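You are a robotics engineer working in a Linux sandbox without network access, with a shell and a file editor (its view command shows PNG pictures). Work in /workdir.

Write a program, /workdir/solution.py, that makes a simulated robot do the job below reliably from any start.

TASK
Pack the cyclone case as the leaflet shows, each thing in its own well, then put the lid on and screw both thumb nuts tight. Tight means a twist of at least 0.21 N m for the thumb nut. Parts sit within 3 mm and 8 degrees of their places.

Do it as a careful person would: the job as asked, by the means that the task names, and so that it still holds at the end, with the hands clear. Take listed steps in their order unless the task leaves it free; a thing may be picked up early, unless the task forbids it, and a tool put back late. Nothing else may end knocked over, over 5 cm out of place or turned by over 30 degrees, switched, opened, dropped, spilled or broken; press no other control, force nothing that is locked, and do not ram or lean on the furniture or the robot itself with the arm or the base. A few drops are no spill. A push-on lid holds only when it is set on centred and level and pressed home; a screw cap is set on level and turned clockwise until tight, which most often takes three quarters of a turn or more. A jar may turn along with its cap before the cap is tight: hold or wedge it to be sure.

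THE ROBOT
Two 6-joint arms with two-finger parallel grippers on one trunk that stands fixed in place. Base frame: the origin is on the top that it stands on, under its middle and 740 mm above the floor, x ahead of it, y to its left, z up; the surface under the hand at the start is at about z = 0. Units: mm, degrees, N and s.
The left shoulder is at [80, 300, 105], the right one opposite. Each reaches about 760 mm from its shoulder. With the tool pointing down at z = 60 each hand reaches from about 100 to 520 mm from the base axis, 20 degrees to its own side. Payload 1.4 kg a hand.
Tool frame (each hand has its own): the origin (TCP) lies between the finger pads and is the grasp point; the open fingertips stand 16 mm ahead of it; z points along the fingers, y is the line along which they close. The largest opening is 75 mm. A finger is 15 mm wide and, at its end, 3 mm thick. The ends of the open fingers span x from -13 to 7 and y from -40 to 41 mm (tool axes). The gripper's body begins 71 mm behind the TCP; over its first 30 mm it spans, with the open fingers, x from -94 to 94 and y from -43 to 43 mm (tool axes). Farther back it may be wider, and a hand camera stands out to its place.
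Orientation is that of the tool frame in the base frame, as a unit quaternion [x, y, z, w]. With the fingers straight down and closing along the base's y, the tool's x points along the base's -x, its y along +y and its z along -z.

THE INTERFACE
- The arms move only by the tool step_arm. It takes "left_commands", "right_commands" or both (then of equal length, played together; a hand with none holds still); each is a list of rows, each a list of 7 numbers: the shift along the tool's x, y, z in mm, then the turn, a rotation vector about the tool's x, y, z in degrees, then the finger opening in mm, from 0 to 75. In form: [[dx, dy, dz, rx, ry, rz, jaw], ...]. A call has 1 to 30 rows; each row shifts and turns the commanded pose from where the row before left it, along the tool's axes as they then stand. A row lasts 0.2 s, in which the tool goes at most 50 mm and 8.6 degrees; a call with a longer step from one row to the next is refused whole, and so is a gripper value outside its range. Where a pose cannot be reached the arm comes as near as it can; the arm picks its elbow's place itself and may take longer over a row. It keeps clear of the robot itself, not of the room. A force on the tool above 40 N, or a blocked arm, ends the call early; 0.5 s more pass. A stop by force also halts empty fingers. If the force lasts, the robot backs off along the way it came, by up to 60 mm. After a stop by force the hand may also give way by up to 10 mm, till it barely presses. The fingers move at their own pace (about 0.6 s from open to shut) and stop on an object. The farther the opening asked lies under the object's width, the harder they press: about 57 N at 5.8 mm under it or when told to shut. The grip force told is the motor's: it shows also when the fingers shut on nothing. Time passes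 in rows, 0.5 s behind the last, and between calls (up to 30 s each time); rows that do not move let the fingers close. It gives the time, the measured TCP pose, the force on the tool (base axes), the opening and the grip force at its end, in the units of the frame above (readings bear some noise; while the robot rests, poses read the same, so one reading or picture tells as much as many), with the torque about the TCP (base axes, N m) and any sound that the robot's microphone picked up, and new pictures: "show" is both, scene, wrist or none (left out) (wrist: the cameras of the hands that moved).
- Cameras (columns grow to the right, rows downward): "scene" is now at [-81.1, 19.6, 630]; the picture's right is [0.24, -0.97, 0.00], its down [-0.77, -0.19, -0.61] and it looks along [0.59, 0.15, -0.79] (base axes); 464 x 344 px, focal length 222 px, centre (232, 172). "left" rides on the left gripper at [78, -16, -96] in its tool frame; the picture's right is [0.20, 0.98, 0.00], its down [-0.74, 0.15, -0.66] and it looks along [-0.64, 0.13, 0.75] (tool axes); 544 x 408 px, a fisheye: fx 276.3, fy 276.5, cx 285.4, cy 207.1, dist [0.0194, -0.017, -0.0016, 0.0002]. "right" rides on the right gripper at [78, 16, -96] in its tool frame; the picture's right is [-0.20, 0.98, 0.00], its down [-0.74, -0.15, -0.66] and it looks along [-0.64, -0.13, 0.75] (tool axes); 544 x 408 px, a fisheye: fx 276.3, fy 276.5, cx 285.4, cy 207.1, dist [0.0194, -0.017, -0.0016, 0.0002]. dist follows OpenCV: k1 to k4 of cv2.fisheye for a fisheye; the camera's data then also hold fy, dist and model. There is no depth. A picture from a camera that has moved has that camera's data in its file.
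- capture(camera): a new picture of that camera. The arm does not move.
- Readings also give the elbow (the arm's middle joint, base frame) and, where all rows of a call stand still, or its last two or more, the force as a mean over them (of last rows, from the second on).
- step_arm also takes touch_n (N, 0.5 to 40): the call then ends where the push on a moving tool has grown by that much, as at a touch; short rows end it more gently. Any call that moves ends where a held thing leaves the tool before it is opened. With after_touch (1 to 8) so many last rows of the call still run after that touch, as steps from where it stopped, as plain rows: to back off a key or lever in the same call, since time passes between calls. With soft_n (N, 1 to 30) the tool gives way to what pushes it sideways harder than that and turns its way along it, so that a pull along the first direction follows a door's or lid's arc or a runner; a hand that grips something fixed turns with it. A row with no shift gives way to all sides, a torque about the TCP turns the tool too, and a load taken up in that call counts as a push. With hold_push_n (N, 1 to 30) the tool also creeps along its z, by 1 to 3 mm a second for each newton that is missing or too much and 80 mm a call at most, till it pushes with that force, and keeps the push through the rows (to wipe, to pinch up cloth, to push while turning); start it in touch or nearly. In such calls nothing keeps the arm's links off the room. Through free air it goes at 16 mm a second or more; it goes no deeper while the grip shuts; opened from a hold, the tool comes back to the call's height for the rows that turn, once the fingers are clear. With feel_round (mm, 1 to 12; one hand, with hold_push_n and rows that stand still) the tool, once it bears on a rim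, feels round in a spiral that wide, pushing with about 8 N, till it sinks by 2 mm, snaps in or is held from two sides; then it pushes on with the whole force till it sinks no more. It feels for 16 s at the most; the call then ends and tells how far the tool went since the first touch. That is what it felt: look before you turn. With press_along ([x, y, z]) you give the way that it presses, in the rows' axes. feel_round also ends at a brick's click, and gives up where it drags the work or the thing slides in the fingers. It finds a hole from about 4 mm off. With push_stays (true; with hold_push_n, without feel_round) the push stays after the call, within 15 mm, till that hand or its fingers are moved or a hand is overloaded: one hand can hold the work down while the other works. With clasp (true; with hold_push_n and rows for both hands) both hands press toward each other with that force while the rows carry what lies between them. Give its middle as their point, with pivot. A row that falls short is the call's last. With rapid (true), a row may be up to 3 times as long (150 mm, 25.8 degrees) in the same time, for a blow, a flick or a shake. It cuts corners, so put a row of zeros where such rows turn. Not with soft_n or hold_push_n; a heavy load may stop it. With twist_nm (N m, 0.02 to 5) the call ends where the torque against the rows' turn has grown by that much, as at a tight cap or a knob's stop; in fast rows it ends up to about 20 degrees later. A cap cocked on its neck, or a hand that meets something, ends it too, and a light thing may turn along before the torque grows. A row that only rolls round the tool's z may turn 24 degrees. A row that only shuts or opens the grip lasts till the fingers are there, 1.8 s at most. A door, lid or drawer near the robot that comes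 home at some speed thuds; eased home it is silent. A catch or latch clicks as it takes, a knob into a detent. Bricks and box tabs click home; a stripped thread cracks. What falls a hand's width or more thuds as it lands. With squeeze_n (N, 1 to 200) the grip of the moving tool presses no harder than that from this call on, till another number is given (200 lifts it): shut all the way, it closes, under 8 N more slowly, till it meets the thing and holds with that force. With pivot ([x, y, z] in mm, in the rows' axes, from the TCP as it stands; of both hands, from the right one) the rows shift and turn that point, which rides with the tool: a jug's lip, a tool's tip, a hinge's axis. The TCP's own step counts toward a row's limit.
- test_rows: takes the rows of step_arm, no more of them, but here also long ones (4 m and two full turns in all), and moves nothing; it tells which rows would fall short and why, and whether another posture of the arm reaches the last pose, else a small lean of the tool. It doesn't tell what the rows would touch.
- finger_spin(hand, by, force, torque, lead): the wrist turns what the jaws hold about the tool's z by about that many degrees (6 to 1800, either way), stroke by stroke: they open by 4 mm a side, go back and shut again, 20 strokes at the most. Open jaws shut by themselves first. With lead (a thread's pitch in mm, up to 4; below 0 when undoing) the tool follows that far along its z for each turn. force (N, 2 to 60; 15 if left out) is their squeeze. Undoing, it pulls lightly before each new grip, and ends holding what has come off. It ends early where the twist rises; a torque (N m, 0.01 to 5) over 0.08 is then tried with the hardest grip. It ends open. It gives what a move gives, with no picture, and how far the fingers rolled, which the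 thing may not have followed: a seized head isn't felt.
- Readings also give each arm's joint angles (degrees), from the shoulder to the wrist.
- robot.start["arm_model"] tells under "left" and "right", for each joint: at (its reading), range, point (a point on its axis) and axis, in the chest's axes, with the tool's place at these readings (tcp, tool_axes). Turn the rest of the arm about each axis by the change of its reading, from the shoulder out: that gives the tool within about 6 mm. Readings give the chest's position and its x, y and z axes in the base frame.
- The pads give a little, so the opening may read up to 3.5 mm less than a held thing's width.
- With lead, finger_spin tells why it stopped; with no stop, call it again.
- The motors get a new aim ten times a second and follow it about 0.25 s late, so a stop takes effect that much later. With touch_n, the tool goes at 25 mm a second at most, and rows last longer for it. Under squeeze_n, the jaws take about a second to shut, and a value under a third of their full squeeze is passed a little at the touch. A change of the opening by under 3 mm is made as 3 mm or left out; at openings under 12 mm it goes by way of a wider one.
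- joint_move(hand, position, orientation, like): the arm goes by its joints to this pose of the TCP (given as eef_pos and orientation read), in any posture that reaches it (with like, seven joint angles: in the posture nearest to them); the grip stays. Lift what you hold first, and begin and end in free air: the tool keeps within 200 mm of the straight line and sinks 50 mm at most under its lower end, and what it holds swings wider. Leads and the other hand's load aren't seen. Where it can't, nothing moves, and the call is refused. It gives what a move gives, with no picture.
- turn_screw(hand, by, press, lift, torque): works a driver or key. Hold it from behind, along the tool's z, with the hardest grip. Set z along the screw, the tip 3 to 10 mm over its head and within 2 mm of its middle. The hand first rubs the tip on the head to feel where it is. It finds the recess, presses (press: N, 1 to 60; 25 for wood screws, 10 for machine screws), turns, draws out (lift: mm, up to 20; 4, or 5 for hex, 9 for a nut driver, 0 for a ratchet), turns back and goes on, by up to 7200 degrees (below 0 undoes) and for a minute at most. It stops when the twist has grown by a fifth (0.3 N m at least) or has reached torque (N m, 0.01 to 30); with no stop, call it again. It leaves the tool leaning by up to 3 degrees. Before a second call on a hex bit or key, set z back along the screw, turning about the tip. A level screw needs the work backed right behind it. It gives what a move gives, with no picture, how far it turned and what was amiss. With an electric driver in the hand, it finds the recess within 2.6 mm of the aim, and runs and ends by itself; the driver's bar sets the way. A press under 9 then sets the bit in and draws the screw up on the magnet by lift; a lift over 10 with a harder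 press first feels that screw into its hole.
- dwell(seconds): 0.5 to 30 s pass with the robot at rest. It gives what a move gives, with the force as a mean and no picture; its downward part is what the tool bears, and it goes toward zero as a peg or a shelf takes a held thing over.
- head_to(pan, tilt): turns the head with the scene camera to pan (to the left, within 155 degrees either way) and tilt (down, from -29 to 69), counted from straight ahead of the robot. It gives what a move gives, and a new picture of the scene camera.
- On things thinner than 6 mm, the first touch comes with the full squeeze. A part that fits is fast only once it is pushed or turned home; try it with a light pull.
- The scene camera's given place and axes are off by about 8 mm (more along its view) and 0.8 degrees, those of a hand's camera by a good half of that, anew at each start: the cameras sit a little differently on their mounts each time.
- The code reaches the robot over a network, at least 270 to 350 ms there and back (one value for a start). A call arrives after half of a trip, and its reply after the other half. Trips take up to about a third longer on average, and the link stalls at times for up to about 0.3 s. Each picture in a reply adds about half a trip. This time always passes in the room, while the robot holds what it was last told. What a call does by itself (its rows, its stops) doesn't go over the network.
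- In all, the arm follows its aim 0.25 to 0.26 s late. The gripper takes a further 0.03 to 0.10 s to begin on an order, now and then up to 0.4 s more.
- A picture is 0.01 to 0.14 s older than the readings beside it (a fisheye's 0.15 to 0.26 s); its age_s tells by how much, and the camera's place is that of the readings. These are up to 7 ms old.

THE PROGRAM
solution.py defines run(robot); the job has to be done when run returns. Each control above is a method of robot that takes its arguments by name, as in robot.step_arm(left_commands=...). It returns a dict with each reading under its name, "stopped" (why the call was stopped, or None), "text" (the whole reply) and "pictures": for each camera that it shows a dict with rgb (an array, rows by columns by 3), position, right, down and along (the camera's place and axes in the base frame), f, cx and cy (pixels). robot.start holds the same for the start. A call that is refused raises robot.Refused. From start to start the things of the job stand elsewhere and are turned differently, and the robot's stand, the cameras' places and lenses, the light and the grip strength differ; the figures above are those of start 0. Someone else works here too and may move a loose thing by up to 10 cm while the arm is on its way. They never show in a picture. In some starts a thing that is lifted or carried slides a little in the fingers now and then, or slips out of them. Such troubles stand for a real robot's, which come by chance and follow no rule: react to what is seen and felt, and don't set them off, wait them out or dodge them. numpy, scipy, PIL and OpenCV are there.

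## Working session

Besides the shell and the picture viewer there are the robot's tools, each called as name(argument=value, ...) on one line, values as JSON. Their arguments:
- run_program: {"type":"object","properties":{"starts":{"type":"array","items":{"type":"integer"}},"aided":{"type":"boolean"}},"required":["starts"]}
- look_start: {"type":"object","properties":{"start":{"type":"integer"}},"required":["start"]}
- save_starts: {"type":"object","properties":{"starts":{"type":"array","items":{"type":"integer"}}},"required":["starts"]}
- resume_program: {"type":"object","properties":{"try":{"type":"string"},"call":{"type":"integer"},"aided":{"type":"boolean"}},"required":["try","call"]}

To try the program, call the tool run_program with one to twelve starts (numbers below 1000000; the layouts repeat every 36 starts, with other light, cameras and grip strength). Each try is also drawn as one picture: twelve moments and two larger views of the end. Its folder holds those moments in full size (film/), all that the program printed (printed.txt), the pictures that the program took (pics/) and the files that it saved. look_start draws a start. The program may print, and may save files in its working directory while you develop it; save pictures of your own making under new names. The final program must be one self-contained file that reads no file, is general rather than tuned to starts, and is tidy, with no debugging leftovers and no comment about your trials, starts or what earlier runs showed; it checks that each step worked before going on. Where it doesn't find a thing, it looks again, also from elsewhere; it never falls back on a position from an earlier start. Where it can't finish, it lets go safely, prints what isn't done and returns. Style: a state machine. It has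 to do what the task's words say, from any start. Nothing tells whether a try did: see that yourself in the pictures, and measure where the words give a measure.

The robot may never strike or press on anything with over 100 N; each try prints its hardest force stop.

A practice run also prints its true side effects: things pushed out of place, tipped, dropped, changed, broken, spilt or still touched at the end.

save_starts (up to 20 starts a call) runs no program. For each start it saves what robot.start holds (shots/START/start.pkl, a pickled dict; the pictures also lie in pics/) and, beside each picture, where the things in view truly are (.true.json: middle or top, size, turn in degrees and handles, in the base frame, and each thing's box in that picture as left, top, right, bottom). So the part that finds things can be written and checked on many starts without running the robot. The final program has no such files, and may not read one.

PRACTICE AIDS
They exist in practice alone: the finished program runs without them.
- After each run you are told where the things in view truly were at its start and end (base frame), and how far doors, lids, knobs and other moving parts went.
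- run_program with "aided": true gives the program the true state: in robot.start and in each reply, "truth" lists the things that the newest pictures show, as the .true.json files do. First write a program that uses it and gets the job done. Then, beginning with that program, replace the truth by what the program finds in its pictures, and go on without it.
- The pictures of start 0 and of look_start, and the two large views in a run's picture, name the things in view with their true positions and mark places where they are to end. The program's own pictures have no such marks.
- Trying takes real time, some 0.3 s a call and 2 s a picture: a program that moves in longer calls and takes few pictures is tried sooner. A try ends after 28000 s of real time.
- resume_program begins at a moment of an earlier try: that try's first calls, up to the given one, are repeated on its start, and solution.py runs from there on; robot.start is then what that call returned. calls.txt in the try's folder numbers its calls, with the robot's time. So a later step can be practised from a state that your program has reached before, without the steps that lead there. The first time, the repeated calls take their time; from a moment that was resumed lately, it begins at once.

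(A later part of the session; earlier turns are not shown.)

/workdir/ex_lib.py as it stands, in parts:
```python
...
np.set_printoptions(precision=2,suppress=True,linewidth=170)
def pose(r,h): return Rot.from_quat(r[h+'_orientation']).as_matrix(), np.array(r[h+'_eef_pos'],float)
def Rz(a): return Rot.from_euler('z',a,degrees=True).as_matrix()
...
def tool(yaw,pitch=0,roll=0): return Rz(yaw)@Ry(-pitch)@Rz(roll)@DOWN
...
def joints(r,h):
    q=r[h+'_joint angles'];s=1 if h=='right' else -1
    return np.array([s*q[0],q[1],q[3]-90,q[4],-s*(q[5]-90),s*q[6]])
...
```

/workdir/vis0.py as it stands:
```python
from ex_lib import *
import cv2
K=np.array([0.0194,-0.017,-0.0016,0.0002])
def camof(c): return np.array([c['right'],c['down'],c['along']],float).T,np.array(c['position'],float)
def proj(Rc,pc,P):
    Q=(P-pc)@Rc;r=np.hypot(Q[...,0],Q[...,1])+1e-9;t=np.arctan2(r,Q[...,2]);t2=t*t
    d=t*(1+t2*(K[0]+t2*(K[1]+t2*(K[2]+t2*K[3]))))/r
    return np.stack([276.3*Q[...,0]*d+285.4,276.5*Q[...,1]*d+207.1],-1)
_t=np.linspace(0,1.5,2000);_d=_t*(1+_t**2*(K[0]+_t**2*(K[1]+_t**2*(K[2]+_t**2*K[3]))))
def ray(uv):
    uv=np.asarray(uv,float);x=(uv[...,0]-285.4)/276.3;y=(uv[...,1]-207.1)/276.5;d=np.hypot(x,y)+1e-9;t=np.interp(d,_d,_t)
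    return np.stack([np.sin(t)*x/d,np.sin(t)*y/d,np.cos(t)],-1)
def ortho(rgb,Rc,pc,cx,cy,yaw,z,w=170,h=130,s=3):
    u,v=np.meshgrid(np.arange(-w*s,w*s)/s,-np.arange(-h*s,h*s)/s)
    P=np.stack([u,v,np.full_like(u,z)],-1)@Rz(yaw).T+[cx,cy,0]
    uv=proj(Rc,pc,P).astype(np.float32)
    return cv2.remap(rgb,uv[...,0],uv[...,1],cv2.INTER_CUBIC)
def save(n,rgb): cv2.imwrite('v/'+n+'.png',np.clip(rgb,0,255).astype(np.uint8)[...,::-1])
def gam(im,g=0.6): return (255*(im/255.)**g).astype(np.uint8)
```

View /workdir/v/a.png

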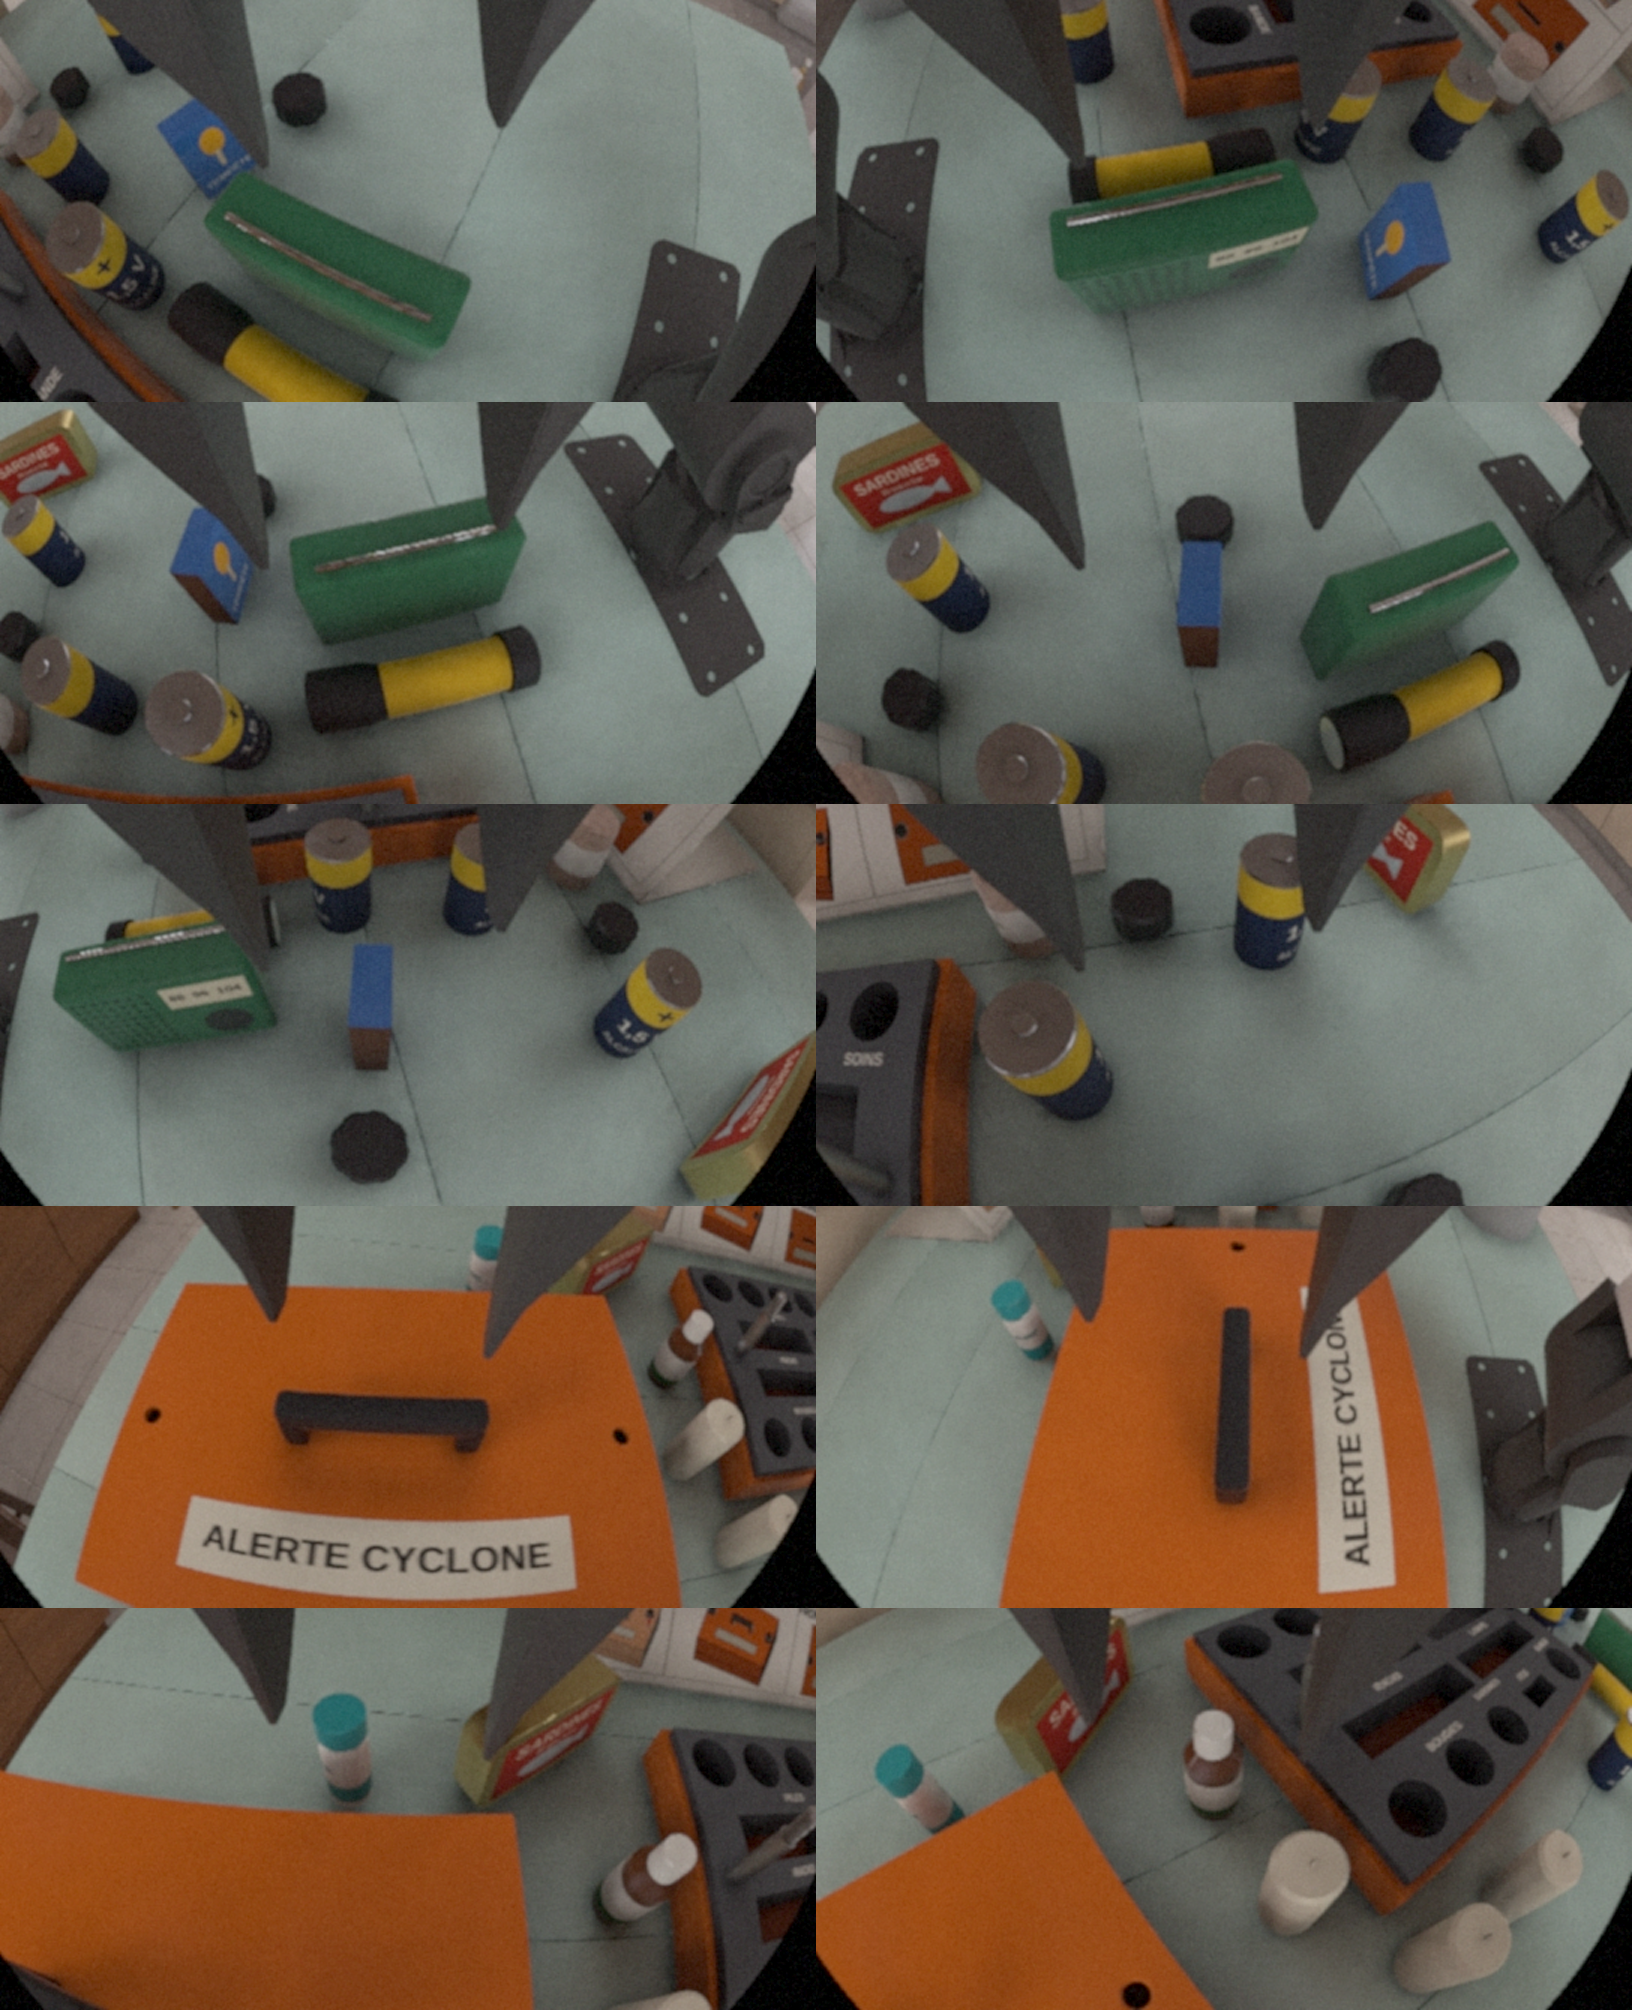

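```bash
mkdir -p /workdir/src; cd /workdir/src
cat > a_geom.py <<'E'
"""Pack the cyclone case as its leaflet shows, put the lid on and tighten both thumb nuts.

Every thing is modelled by a few painted convex solids.  Each picture is compared with
these models, and one Kalman filter keeps the places of the things together with the
errors of the arms and cameras.  A state machine then picks, carries and fits one thing
after the other, and checks each step by sight and by feel.
Units: mm, degrees, N and s.
"""
import re

import cv2
import numpy as np
from scipy.ndimage import map_coordinates
from scipy.spatial import ConvexHull
from scipy.spatial.transform import Rotation

# ---------------------------------------------------------------- frames

X, Y, Z = np.eye(3)
HANDS = ("left", "right")


def turn(axis, angle):
    """Frame(s) turned about a coordinate axis (0, 1 or 2)."""
    a = np.radians(angle)
    i, j = (axis + 1) % 3, (axis + 2) % 3
    T = np.zeros(np.shape(a) + (4, 4))
    T[..., axis, axis] = T[..., 3, 3] = 1
    T[..., i, i] = T[..., j, j] = np.cos(a)
    T[..., j, i] = np.sin(a)
    T[..., i, j] = -np.sin(a)
    return T


def shift(x=0.0, y=0.0, z=0.0):
    """Frame(s) shifted by x, y, z."""
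    T = np.zeros(np.broadcast(x, y, z).shape + (4, 4)) + np.eye(4)
    T[..., 0, 3], T[..., 1, 3], T[..., 2, 3] = x, y, z
    return T


def inv(T):
    out = np.zeros_like(T)
    out[..., :3, :3] = np.swapaxes(T[..., :3, :3], -1, -2)
    out[..., :3, 3] = -np.einsum("...ji,...j->...i", T[..., :3, :3], T[..., :3, 3])
    out[..., 3, 3] = 1
    return out


def apply(T, points):
    """Points (n x 3) carried by the frame(s) T."""
    return points @ np.swapaxes(T[..., :3, :3], -1, -2) + T[..., None, :3, 3]


def twist(v):
    """Frame(s) from a rotation vector and a shift."""
    v = np.asarray(v, float)
    T = shift(v[..., 3], v[..., 4], v[..., 5])
    T[..., :3, :3] = Rotation.from_rotvec(v[..., :3], degrees=True).as_matrix()
    return T


def untwist(T):
    return np.concatenate([Rotation.from_matrix(T[..., :3, :3]).as_rotvec(degrees=True), T[..., :3, 3]], -1)


def norm(v):
    return np.linalg.norm(v, axis=-1)


def unit(v):
    return v / (norm(v)[..., None] + 1e-12)


def wrap(angle, period=360.0):
    return (angle + period / 2) % period - period / 2


def heading(v):
    return np.degrees(np.arctan2(v[..., 1], v[..., 0]))


def between(a, b):
    return np.degrees(np.arccos(np.clip(np.sum(unit(a) * unit(b), -1), -1, 1)))


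def place(T):
    return T[..., :3, 3]


# ---------------------------------------------------------------- arm kinematics
# Joints: yaw, shoulder, elbow, wrist pitch, wrist yaw, roll; all zero with the forearm level.

BASE = {"left": np.array([60.0, 300.0, 105.0]), "right": np.array([60.0, -300.0, 105.0])}
SHOULDER, UPPER, FORE, WRIST = 20.0, 264.0, (245.0, 60.0), 74.0
TOOL = turn(1, 90) @ shift(44.0, 0, 166.35)
LOW = np.array([-145.0, -60.0, -70.0, -88.0, -88.0, -118.0])
HIGH = np.array([145.0, 118.0, 85.0, 88.0, 88.0, 118.0])
DOWN = turn(1, 180)


def joints_of(reply, hand):
    q, s = reply[hand + "_joint angles"], 1 if hand == "right" else -1
    return np.array([s * q[0], q[1], q[3] - 90, q[4], s * (90 - q[5]), s * q[6]])


def tool_of(reply, hand):
    T = shift(*reply[hand + "_eef_pos"])
    T[:3, :3] = Rotation.from_quat(reply[hand + "_orientation"]).as_matrix()
    return T


def links(hand, q):
    """Frames of upper arm, forearm, wrist and tool."""
    upper = shift(*BASE[hand]) @ turn(2, q[..., 0]) @ shift(SHOULDER) @ turn(1, q[..., 1])
    fore = upper @ shift(z=UPPER) @ turn(1, q[..., 2])
    wrist = fore @ shift(FORE[0], 0, FORE[1]) @ turn(1, q[..., 3])
    return upper, fore, wrist, wrist @ shift(WRIST) @ turn(2, q[..., 4]) @ turn(0, q[..., 5]) @ TOOL


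def forward(hand, q):
    return links(hand, q)[3]


def inverse(hand, T):
    """Joint angles for the tool pose(s) T, elbow up; NaN where the arm is too short."""
    flange = shift(*-BASE[hand]) @ T @ inv(TOOL)
    yaw = heading(place(flange))
    flange = turn(2, -yaw) @ flange
    side = np.degrees(np.arcsin(np.clip(flange[..., 1, 0], -1, 1)))
    pitch = np.degrees(np.arctan2(-flange[..., 2, 0], flange[..., 0, 0]))
    rest = turn(2, -side) @ turn(1, -pitch) @ flange
    roll = np.degrees(np.arctan2(rest[..., 2, 1], rest[..., 1, 1]))
    out = flange[..., 0, 3] - WRIST * np.cos(np.radians(pitch)) - SHOULDER
    up = flange[..., 2, 3] + WRIST * np.sin(np.radians(pitch))
    fore = np.hypot(*FORE)
    cos = (out ** 2 + up ** 2 - UPPER ** 2 - fore ** 2) / (2 * UPPER * fore)
    bend = np.arccos(np.where(abs(cos) <= 1, cos, np.nan))
    shoulder = np.degrees(np.arctan2(out, up) - np.arctan2(fore * np.sin(bend), UPPER + fore * np.cos(bend)))
    elbow = np.degrees(bend - np.arctan2(*FORE))
    return np.stack([yaw, shoulder, elbow, pitch - shoulder - elbow, side, roll], -1)


def slack(q):
    """Degrees left to the nearest joint limit."""
    return np.nan_to_num(np.minimum(q - LOW, HIGH - q), nan=-99.0).min(-1)


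E
cat > b_model.py <<'E'
# ---------------------------------------------------------------- shapes

PAINT = {name: i for i, name in enumerate(COLOURS)}
TABLE, UNKNOWN = PAINT["table"], len(PAINT)


class Solid:
    """The convex hull of some points; paints maps a face's direction to another paint."""

    def __init__(self, points, paint, paints=(), bulky=True):
        self.points, self.bulky = np.asarray(points, float), bulky
        hull = ConvexHull(self.points)
        planes, face = np.unique(hull.equations.round(4) + 0.0, axis=0, return_inverse=True)
        self.normal, self.offset = planes[:, :3], planes[:, 3]
        self.paint = np.full(len(planes), PAINT.get(paint, UNKNOWN))
        for direction, other in paints:
            self.paint[self.normal @ direction > 0.95] = PAINT[other]
        edges = np.array([[*np.delete(corners, k), face[i], face[j]]
                          for i, corners in enumerate(hull.simplices)
                          for k, j in enumerate(hull.neighbors[i]) if face[i] < face[j]])
        self.ends, self.sides = self.points[edges[:, :2]], edges[:, 2:]
        self.sharp = between(*self.normal[self.sides.T]) > 40
        self.triangles, self.face = self.points[hull.simplices], face
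        self.middle = (self.points.min(0) + self.points.max(0)) / 2
        self.radius = norm(self.points - self.middle).max()

    def hit(self, origin, rays):
        """Distance along each ray (inf for a miss) and the face that it meets."""
        slope = rays @ self.normal.T
        slope[slope == 0] = 1e-9
        t = -(self.normal @ origin + self.offset) / slope
        enter = np.where(slope < 0, t, -np.inf)
        face, near = enter.argmax(1), enter.max(1)
        return np.where((near > 0) & (near <= np.where(slope > 0, t, np.inf).min(1)), near, np.inf), face

    def distance(self, points):
        """A lower bound of the points' distance from the solid; below zero inside."""
        return (points @ self.normal.T + self.offset).max(-1)


def block(x, y, z, paint, paints=(), bulky=True):
    return Solid([(a, b, c) for a in x for b in y for c in z], paint, paints, bulky)


def lathe(profile, paint, at=np.eye(4), top=None, sides=24, bulky=True):
    """A solid turned about z from (height, radius) pairs."""
    a = (np.arange(sides) + 0.5) * 2 * np.pi / sides
    grow = 2 / (1 + np.cos(np.pi / sides))
    points = np.array([(grow * r * np.cos(t), grow * r * np.sin(t), z) for z, r in profile for t in a])
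    return Solid(apply(at, points), paint, [(at[:3, 2], top)] if top else [], bulky)


def rounded(x, y, z, radius, paint):
    """A block whose edges along y are rounded."""
    a = np.radians(np.arange(0, 91, 22.5))
    return Solid([(cx + sx * radius * (np.cos(t) - 1), b, cz + sz * radius * (np.sin(t) - 1))
                  for sx, cx in zip((-1, 1), x) for sz, cz in zip((-1, 1), z) for b in y for t in a], paint)


def pm(half, middle=0.0):
    return middle - half, middle + half


def rays_near(middle, radius, origin, rays):
    """Indices of the rays that pass through a sphere."""
    to = middle - origin
    gap = to @ to - radius ** 2
    return np.flatnonzero(rays @ to > np.sqrt(gap)) if gap > 0 else np.arange(len(rays))


class Shape:
    """Solids in one frame, with samples of their painted surface."""

    def __init__(self, *solids):
        self.solids = solids
        corners = np.vstack([s.points for s in solids])
        self.low, self.high = corners.min(0), corners.max(0)
        self.middle = (self.low + self.high) / 2
        self.radius = norm(corners - self.middle).max()
        self.skins = {}

    def skin(self, count):
        """About so many surface samples: points, normals, paints and the area of each."""
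        if count not in self.skins:
            triangles = np.vstack([s.triangles for s in self.solids])
            normal = np.vstack([s.normal[s.face] for s in self.solids])
            paint = np.concatenate([s.paint[s.face] for s in self.solids])
            area = norm(np.cross(triangles[:, 1] - triangles[:, 0], triangles[:, 2] - triangles[:, 0])) / 2
            i = np.arange(count) + 0.5
            k = np.searchsorted(np.cumsum(area), i * area.sum() / count)
            u, v = np.sqrt(i * 0.7548777 % 1), i * 0.5698403 % 1
            points = np.einsum("nk,nkj->nj", np.c_[1 - u, u * v, u * (1 - v)], triangles[k])
            bare = np.min([s.distance(points + 0.03 * normal[k]) for s in self.solids], 0) > 0
            self.skins[count] = points[bare], normal[k][bare], paint[k][bare], area.sum() / count
        return self.skins[count]

    def hit(self, origin, rays):
        depth, paint = np.full(len(rays), np.inf), np.full(len(rays), UNKNOWN)
        for solid in self.solids:
            i = rays_near(solid.middle, solid.radius, origin, rays)
            if len(i):
                t, face = solid.hit(origin, rays[i])
                nearer = t < depth[i]
                depth[i[nearer]], paint[i[nearer]] = t[nearer], solid.paint[face[nearer]]
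        return depth, paint

    def distance(self, points):
        return np.min([s.distance(points) for s in self.solids if s.bulky], 0)

    def outline(self, eye, spacing):
        """Points and directions on the edges that may show from the eye, spaced by an angle."""
        ends = []
        for s in self.solids:
            front = (s.normal @ eye + s.offset > 0)[s.sides]
            shown = (front[:, 0] != front[:, 1]) | (s.sharp & front[:, 0])
            ends.append(s.ends[shown & (s.paint[s.sides[:, 0]] != UNKNOWN)])
        a, b = np.vstack(ends).transpose(1, 0, 2)
        run = np.r_[0, np.cumsum(np.radians(between(a - eye, b - eye)))]
        at = np.arange(spacing / 2, run[-1], spacing)
        k = np.searchsorted(run, at) - 1
        return a[k] + (b - a)[k] * ((at - run[k]) / np.diff(run)[k])[:, None], unit(b - a)[k]


E
cat > b_kit.py <<'E'
# ---------------------------------------------------------------- the kit and the robot
# A thing's frame lies under its middle, x along its length, its front toward -y.

def kit(p):
    S = {}
    top = p["foam"]
    dec = (top, top + 0.05)
    rounds = [(p["bx"] + i * p["bp"], p["y0"], p["rb"]) for i in range(4)] + [(p["tx"], p["y0"], p["rt"]), (p["fx"], p["y0"], p["rf"])] \
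        + [(p["cx"] + i * p["cp"], p["y3"], p["rc"]) for i in range(3)] + [(p["dx"], p["y3"], p["rd"])]
    rects = [(p["rx"], p["y1"], p["ra"], p["rw"]), (p["lx"], p["y1"], p["la"], p["lw"]), (p["s1"], p["y2"], p["sa"], p["sw"]),
             (p["s2"], p["y2"], p["sa"], p["sw"]), (p["mx"], p["y3"], p["ma"], p["mw"])]
    S["case"] = Shape(
        block(pm(140), pm(100), (0, p["tray"]), "orange"),
        block(pm(p["foamx"]), pm(p["foamy"]), (p["tray"], top), "foam"),
        *[lathe([(z, r) for z in dec], "well", shift(x, y), bulky=False) for x, y, r in rounds],
        *[block(pm(a, x), pm(b, y), dec, "well", bulky=False) for x, y, a, b in rects],
        *[lathe([(top, p["studr"]), (102, p["studr"])], "steel", shift(s * p["stud"], p["study"]), sides=12) for s in (-1, 1)])
    h = p["lid"]
    S["lid"] = Shape(
        block(pm(140), pm(100), (0, h), "orange"),
        block(pm(p["hx"]), pm(p["hy"], p["hc"]), (p["hz"], p["htop"]), "black"),
        *[block(pm(p["hy"], s * (p["hx"] - p["hy"])), pm(p["hy"], p["hc"]), (h, p["hz"]), "black") for s in (-1, 1)],
        block(pm(p["labx"]), (p["laby0"], p["laby1"]), (h, h + 0.05), "white", bulky=False),
        *[lathe([(h, p["hole"]), (h + 0.05, p["hole"])], "black", shift(s * p["holex"], p["holey"]), sides=12, bulky=False) for s in (-1, 1)])
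    lean = shift(0, p["leafy"]) @ turn(0, -p["lean"])
    S["leaflet"] = Shape(Solid(apply(lean, block(pm(210), (0, 2), (0, p["leafh"]), "print").points), "print"))
    S["battery"] = Shape(lathe([(0, p["batr"]), (p["bat1"], p["batr"])], "navy"),
                         lathe([(p["bat1"], p["batr"]), (p["bat2"], p["batr"])], "yellow", top="steel"))
    S["tube"] = Shape(lathe([(0, p["tubr"]), (p["tub1"], p["tubr"])], "teal"),
                      lathe([(p["tub1"], p["tubr"]), (p["tub2"], p["tubr"])], "white"),
                      lathe([(p["tub2"], p["tubc"]), (p["tub3"], p["tubc"])], "teal"))
    S["flask"] = Shape(lathe([(0, p["flr"]), (p["fl1"], p["flr"])], "black"),
                       lathe([(p["fl1"], p["flr"]), (p["fl2"], p["flr"])], "white"),
                       lathe([(p["fl2"], p["flr"]), (p["fl3"], p["flr"]), (p["fl4"], p["fln"])], "brown"),
                       lathe([(p["fl4"], p["flc"]), (p["fl5"], p["flc"])], "white"))
    S["candle"] = Shape(lathe([(0, p["canr"]), (p["canh"], p["canr"])], "wax"))
    S["bandage"] = Shape(lathe([(0, p["banr"]), (p["ban1"], p["banr"])], "pink"),
                         lathe([(p["ban1"], p["banr"]), (p["ban2"], p["banr"])], "white"),
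                         lathe([(p["ban2"], p["banr"]), (p["ban3"], p["banr"])], "pink"))
    S["nut"] = Shape(lathe([(0, p["nutr"]), (p["nuth"], p["nutr"])], "black"))
    S["radio"] = Shape(rounded(pm(p["radx"]), pm(p["rady"]), (0, p["radz"]), p["radr"], "green"),
                       block(pm(p["antx"]), pm(p["antr"], p["anty"]), (p["radz"], p["radz"] + 2), "steel", bulky=False),
                       block((p["dial0"], p["dial1"]), (-p["rady"] - 0.05, -p["rady"]), (p["dial2"], p["dial3"]), "wax", bulky=False))
    axis = shift(z=14.5) @ turn(1, 90)
    S["torch"] = Shape(lathe([(p["to0"], p["tor0"]), (p["to1"], p["tor0"])], "black", axis),
                       lathe([(p["to1"], p["tor1"]), (p["to2"], p["tor1"])], "yellow", axis),
                       lathe([(p["to2"], p["tor1"]), (p["to3"], p["tor2"]), (p["to4"], p["tor2"])], "black", axis, top="steel"))
    S["tin"] = Shape(rounded(pm(p["tinx"]), pm(p["tiny"]), (0, p["tinz"]), p["tinr"], "gold"),
                     block(pm(p["tlx"]), pm(p["tiny"] + 0.05), pm(p["tlz"], 30), "red", bulky=False))
    S["matchbox"] = Shape(block(pm(p["matx"]), pm(p["maty"]), (0, p["matz"]), "blue", [(X, "brown"), (-X, "brown")]))
    return S


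PARAMS = dict(
    foam=40, tray=30, foamx=136, foamy=96, stud=120, study=0, studr=4, bx=-111, bp=43.8, y0=72, y1=23, y2=-22.5, y3=-68.5, rb=17, tx=63, rt=12.5,
    fx=106.6, rf=14.5, cx=-106.5, cp=47, rc=15.7, dx=102, rd=18.6, rx=-57.5, ra=48.5, rw=14.5, lx=56, la=50.5, lw=15.5, s1=-56, s2=56, sa=51.7, sw=12.6,
    mx=43.2, ma=19.2, mw=8.7, lid=62, hx=45, hy=6, hc=0, hz=75, htop=87, labx=85, laby0=-70, laby1=-40, hole=4.5, holex=120, holey=0,
    leafy=-96.5, lean=27, leafh=297, batr=16.5, bat1=42, bat2=59.5, tubr=11.5, tub1=10, tub2=54, tubc=12, tub3=66,
    flr=14, fl1=8, fl2=30, fl3=40, fl4=52, fln=8, flc=9, fl5=65, canr=15, canh=54, banr=18, ban1=16, ban2=36, ban3=54, nutr=15, nuth=18,
    radx=48, rady=14, radz=59, radr=4, antx=40, antr=1.5, anty=7, dial0=6, dial1=42, dial2=42, dial3=54,
    to0=-50, to1=-40, to2=16, to3=26, to4=50, tor0=14.5, tor1=12.5, tor2=14.5, tinx=51, tiny=12, tinz=60, tinr=10, tlx=42, tlz=22,
    matx=18.5, maty=8, matz=54, fx0=6, fx1=-3, fz0=16, fz1=15, ft0=2.3, fk=8, fkz=-10, fs=25.5, fsz=-52, fxb=-75, fzb=-62, fti=4)


def finger(p, s):
    """A finger in the tool frame, shut; s is the side of y on which it stands."""
    def back(z):
        return p["fx1"] + (p["fxb"] - p["fx1"]) * (z - p["fz1"]) / (p["fzb"] - p["fz1"])
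    f = p["fx0"]
    tip = [(f, 0, p["fz0"]), (f, p["ft0"], p["fz0"]), (p["fx1"], 0, p["fz1"]), (p["fx1"], p["ft0"], p["fz1"])]
    kink = [(f, 0, p["fkz"]), (f, p["fk"], p["fkz"]), (back(p["fkz"]), 0, p["fkz"]), (back(p["fkz"]), p["ft0"] + 1, p["fkz"])]
    root = [(f, 0, p["fsz"]), (f, p["fs"], p["fsz"]), (back(p["fsz"]), 0, p["fsz"]), (back(p["fsz"]), 12, p["fsz"])]
    flip = np.array([1, s, 1])
    return Shape(Solid((tip + kink) * flip, "finger"), Solid((kink + root) * flip, "finger"),
                 block((-85, 10), (-2 * s, 29 * s), (-75, p["fsz"] + 2), None))


SHAPES = kit(PARAMS)
FINGERS = [finger(PARAMS, s) for s in (-1, 1)]
MOUNT = {"left": np.array([[0.2028, -0.7385, -0.6431, 78.2], [0.9792, 0.153, 0.1332, -15.8], [0, -0.6567, 0.7541, -96.1], [0, 0, 0, 1]]),
         "right": np.array([[-0.2028, -0.7385, -0.6431, 78.2], [0.9792, -0.153, -0.1332, 15.8], [0, -0.6567, 0.7541, -96.1], [0, 0, 0, 1]])}
GRIPPER = Shape(block((-98, 12), pm(56), (-105, -58), None), lathe([(-215, 42), (-100, 42)], None, shift(-44), sides=8))
STALK = {hand: Shape(Solid(np.vstack([apply(MOUNT[hand], block(pm(17), pm(17), (-32, -1), None).points),
                                      block((-20, -10), pm(9), (-135, -110), None).points]), None)) for hand in HANDS}
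UPPER_ARM = Shape(block(pm(48), pm(50), (-45, UPPER + 48), None))
FOREARM = Shape(Solid([(x, y, z) for x, zs in ((-48, (-48, 85)), (60, (-10, 100)), (290, (15, 105))) for y in pm(50) for z in zs], None))
WRIST_BLOCK = Shape(block((-42, 112), pm(48), (-40, 82), None))
FOOT = Shape(block(pm(42), pm(105), (0, 12), None), lathe([(0, 52), (130, 60)], None, sides=8))
POLE = Shape(lathe([(0, 55), (45, 55)], None, sides=12), lathe([(0, 28), (560, 28)], None, sides=8))


E
cat > a_colours.py <<'E'
# ---------------------------------------------------------------- colours

_c = dict(table=(110, 128, 118), foam=(45, 45, 48), well=(22, 20, 22), orange=(130, 50, 15), steel=(85, 78, 75), black=(22, 20, 20), yellow=(130, 105, 15),
          navy=(18, 22, 45), white=(140, 130, 125), wax=(140, 130, 112), green=(18, 70, 38), gold=(85, 68, 25), red=(115, 25, 22), teal=(20, 90, 92), brown=(55, 28, 20),
          pink=(120, 92, 80), blue=(25, 55, 115), finger=(45, 44, 42), print=(130, 122, 115))
COLOURS = {k: (np.log(np.array(v) / np.array(_c["table"]) + 0.08), np.full((3, 3), 0.07) + np.eye(3) * (0.002 if k in ("table", "foam", "white", "wax", "finger") else 0.012), 0.5 if k == "print" else 0.04) for k, v in _c.items()}


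E
cd ..; python3 - <<'E'
from vis0 import *
import glob
L=pickle.load(open(glob.glob('runs/*_start111/log.pkl')[0],'rb'))
c=L[-1]['r']['pictures']['scene']
a=cv2.resize(c['rgb'],None,fx=3,fy=3,interpolation=cv2.INTER_CUBIC)
import PIL.Image as I
b=[np.array(I.open(f'runs/005_start3/pics/{n}_right.png').convert('RGB').rotate(180)) for n in('009','011')]
b=np.hstack([cv2.resize(b[0][190:300,20:194],None,fx=4,fy=4,interpolation=cv2.INTER_CUBIC),cv2.resize(b[1][60:170,230:404],None,fx=4,fy=4,interpolation=cv2.INTER_CUBIC)])
b2=np.array(I.open(f'runs/005_start3/pics/009_right.png').convert('RGB').rotate(180))
b[:,:696]=cv2.resize(b2[190:300,150:324],None,fx=4,fy=4,interpolation=cv2.INTER_CUBIC)
save('a',gam(np.vstack([a[:800],b]),.8))
print([(t['name'],t['centre'],t['size'],t['yaw']) for t in L[-1]['r']['truth']][16:])
E
```

```text
[]
```

View /workdir/v/a.png

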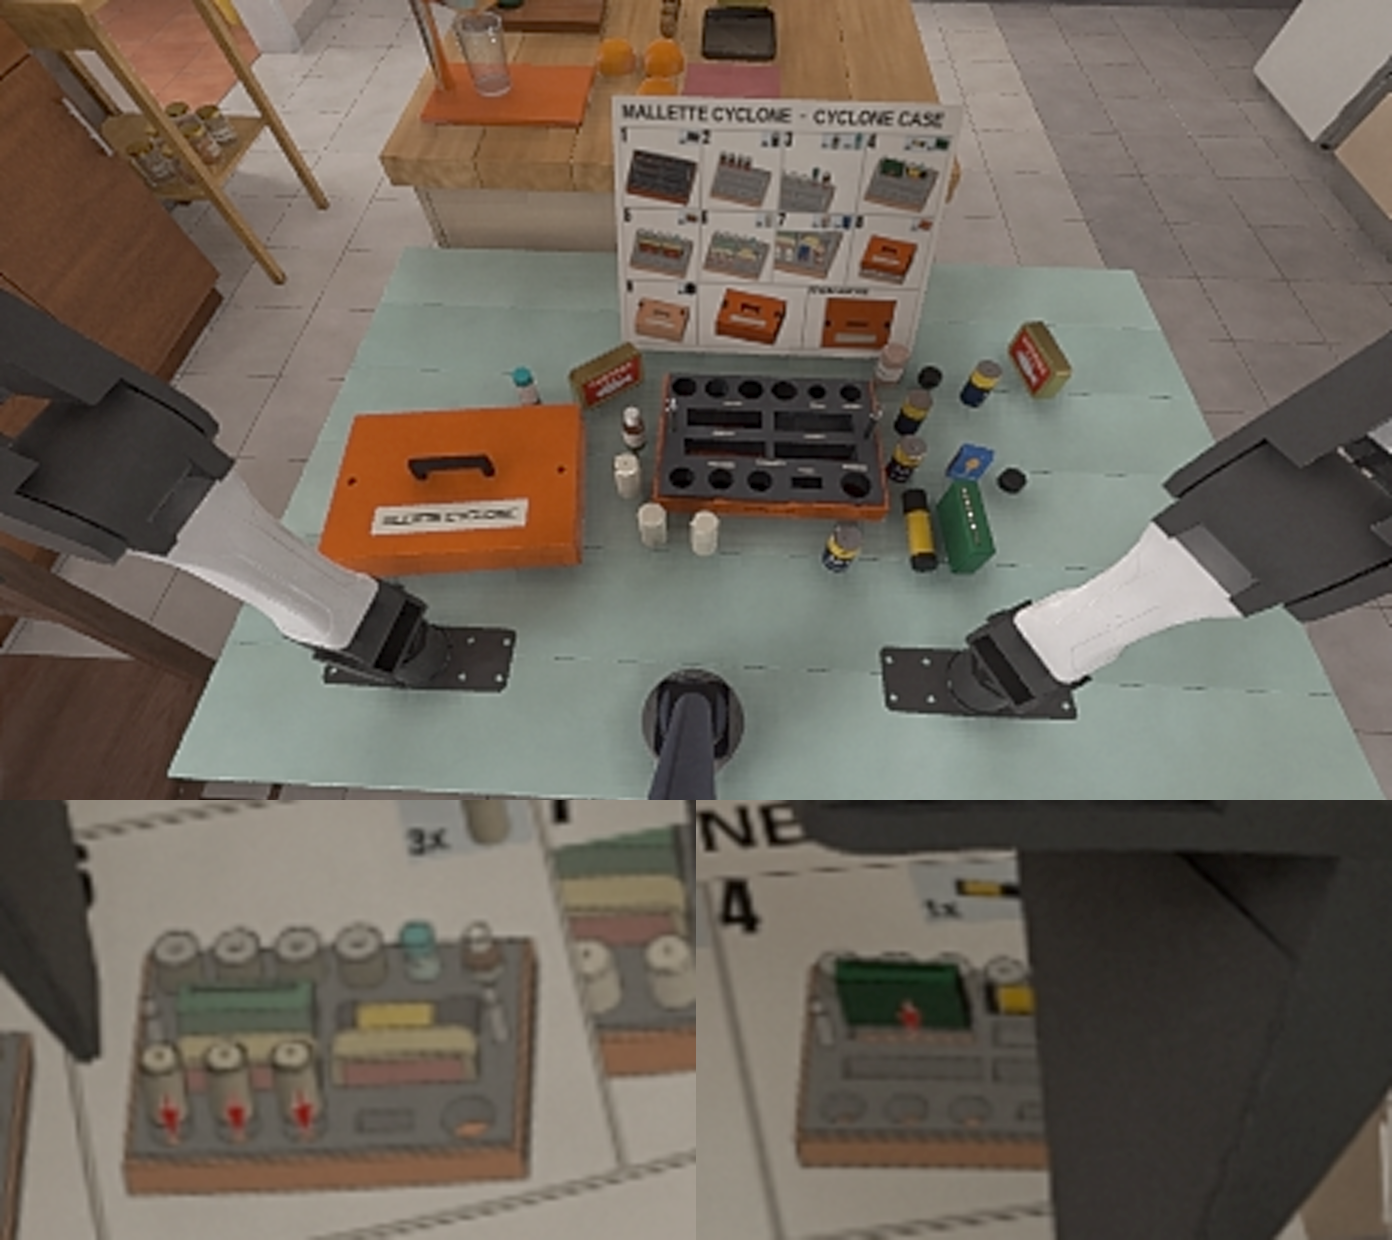

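```bash
cd /workdir; ls; wc -l src/*
```

```text
ba0.pkl
ba0.py
ba1.py
cal0.py
cal1.py
ex1.py
ex_lib.py
kin0.py
layouts.py
pics
runs
shots
solution.py
src
start0
t.py
v
vis0.py
    8 src/a_colours.py
  148 src/a_geom.py
   91 src/b_kit.py
  123 src/b_model.py
  370 total
```

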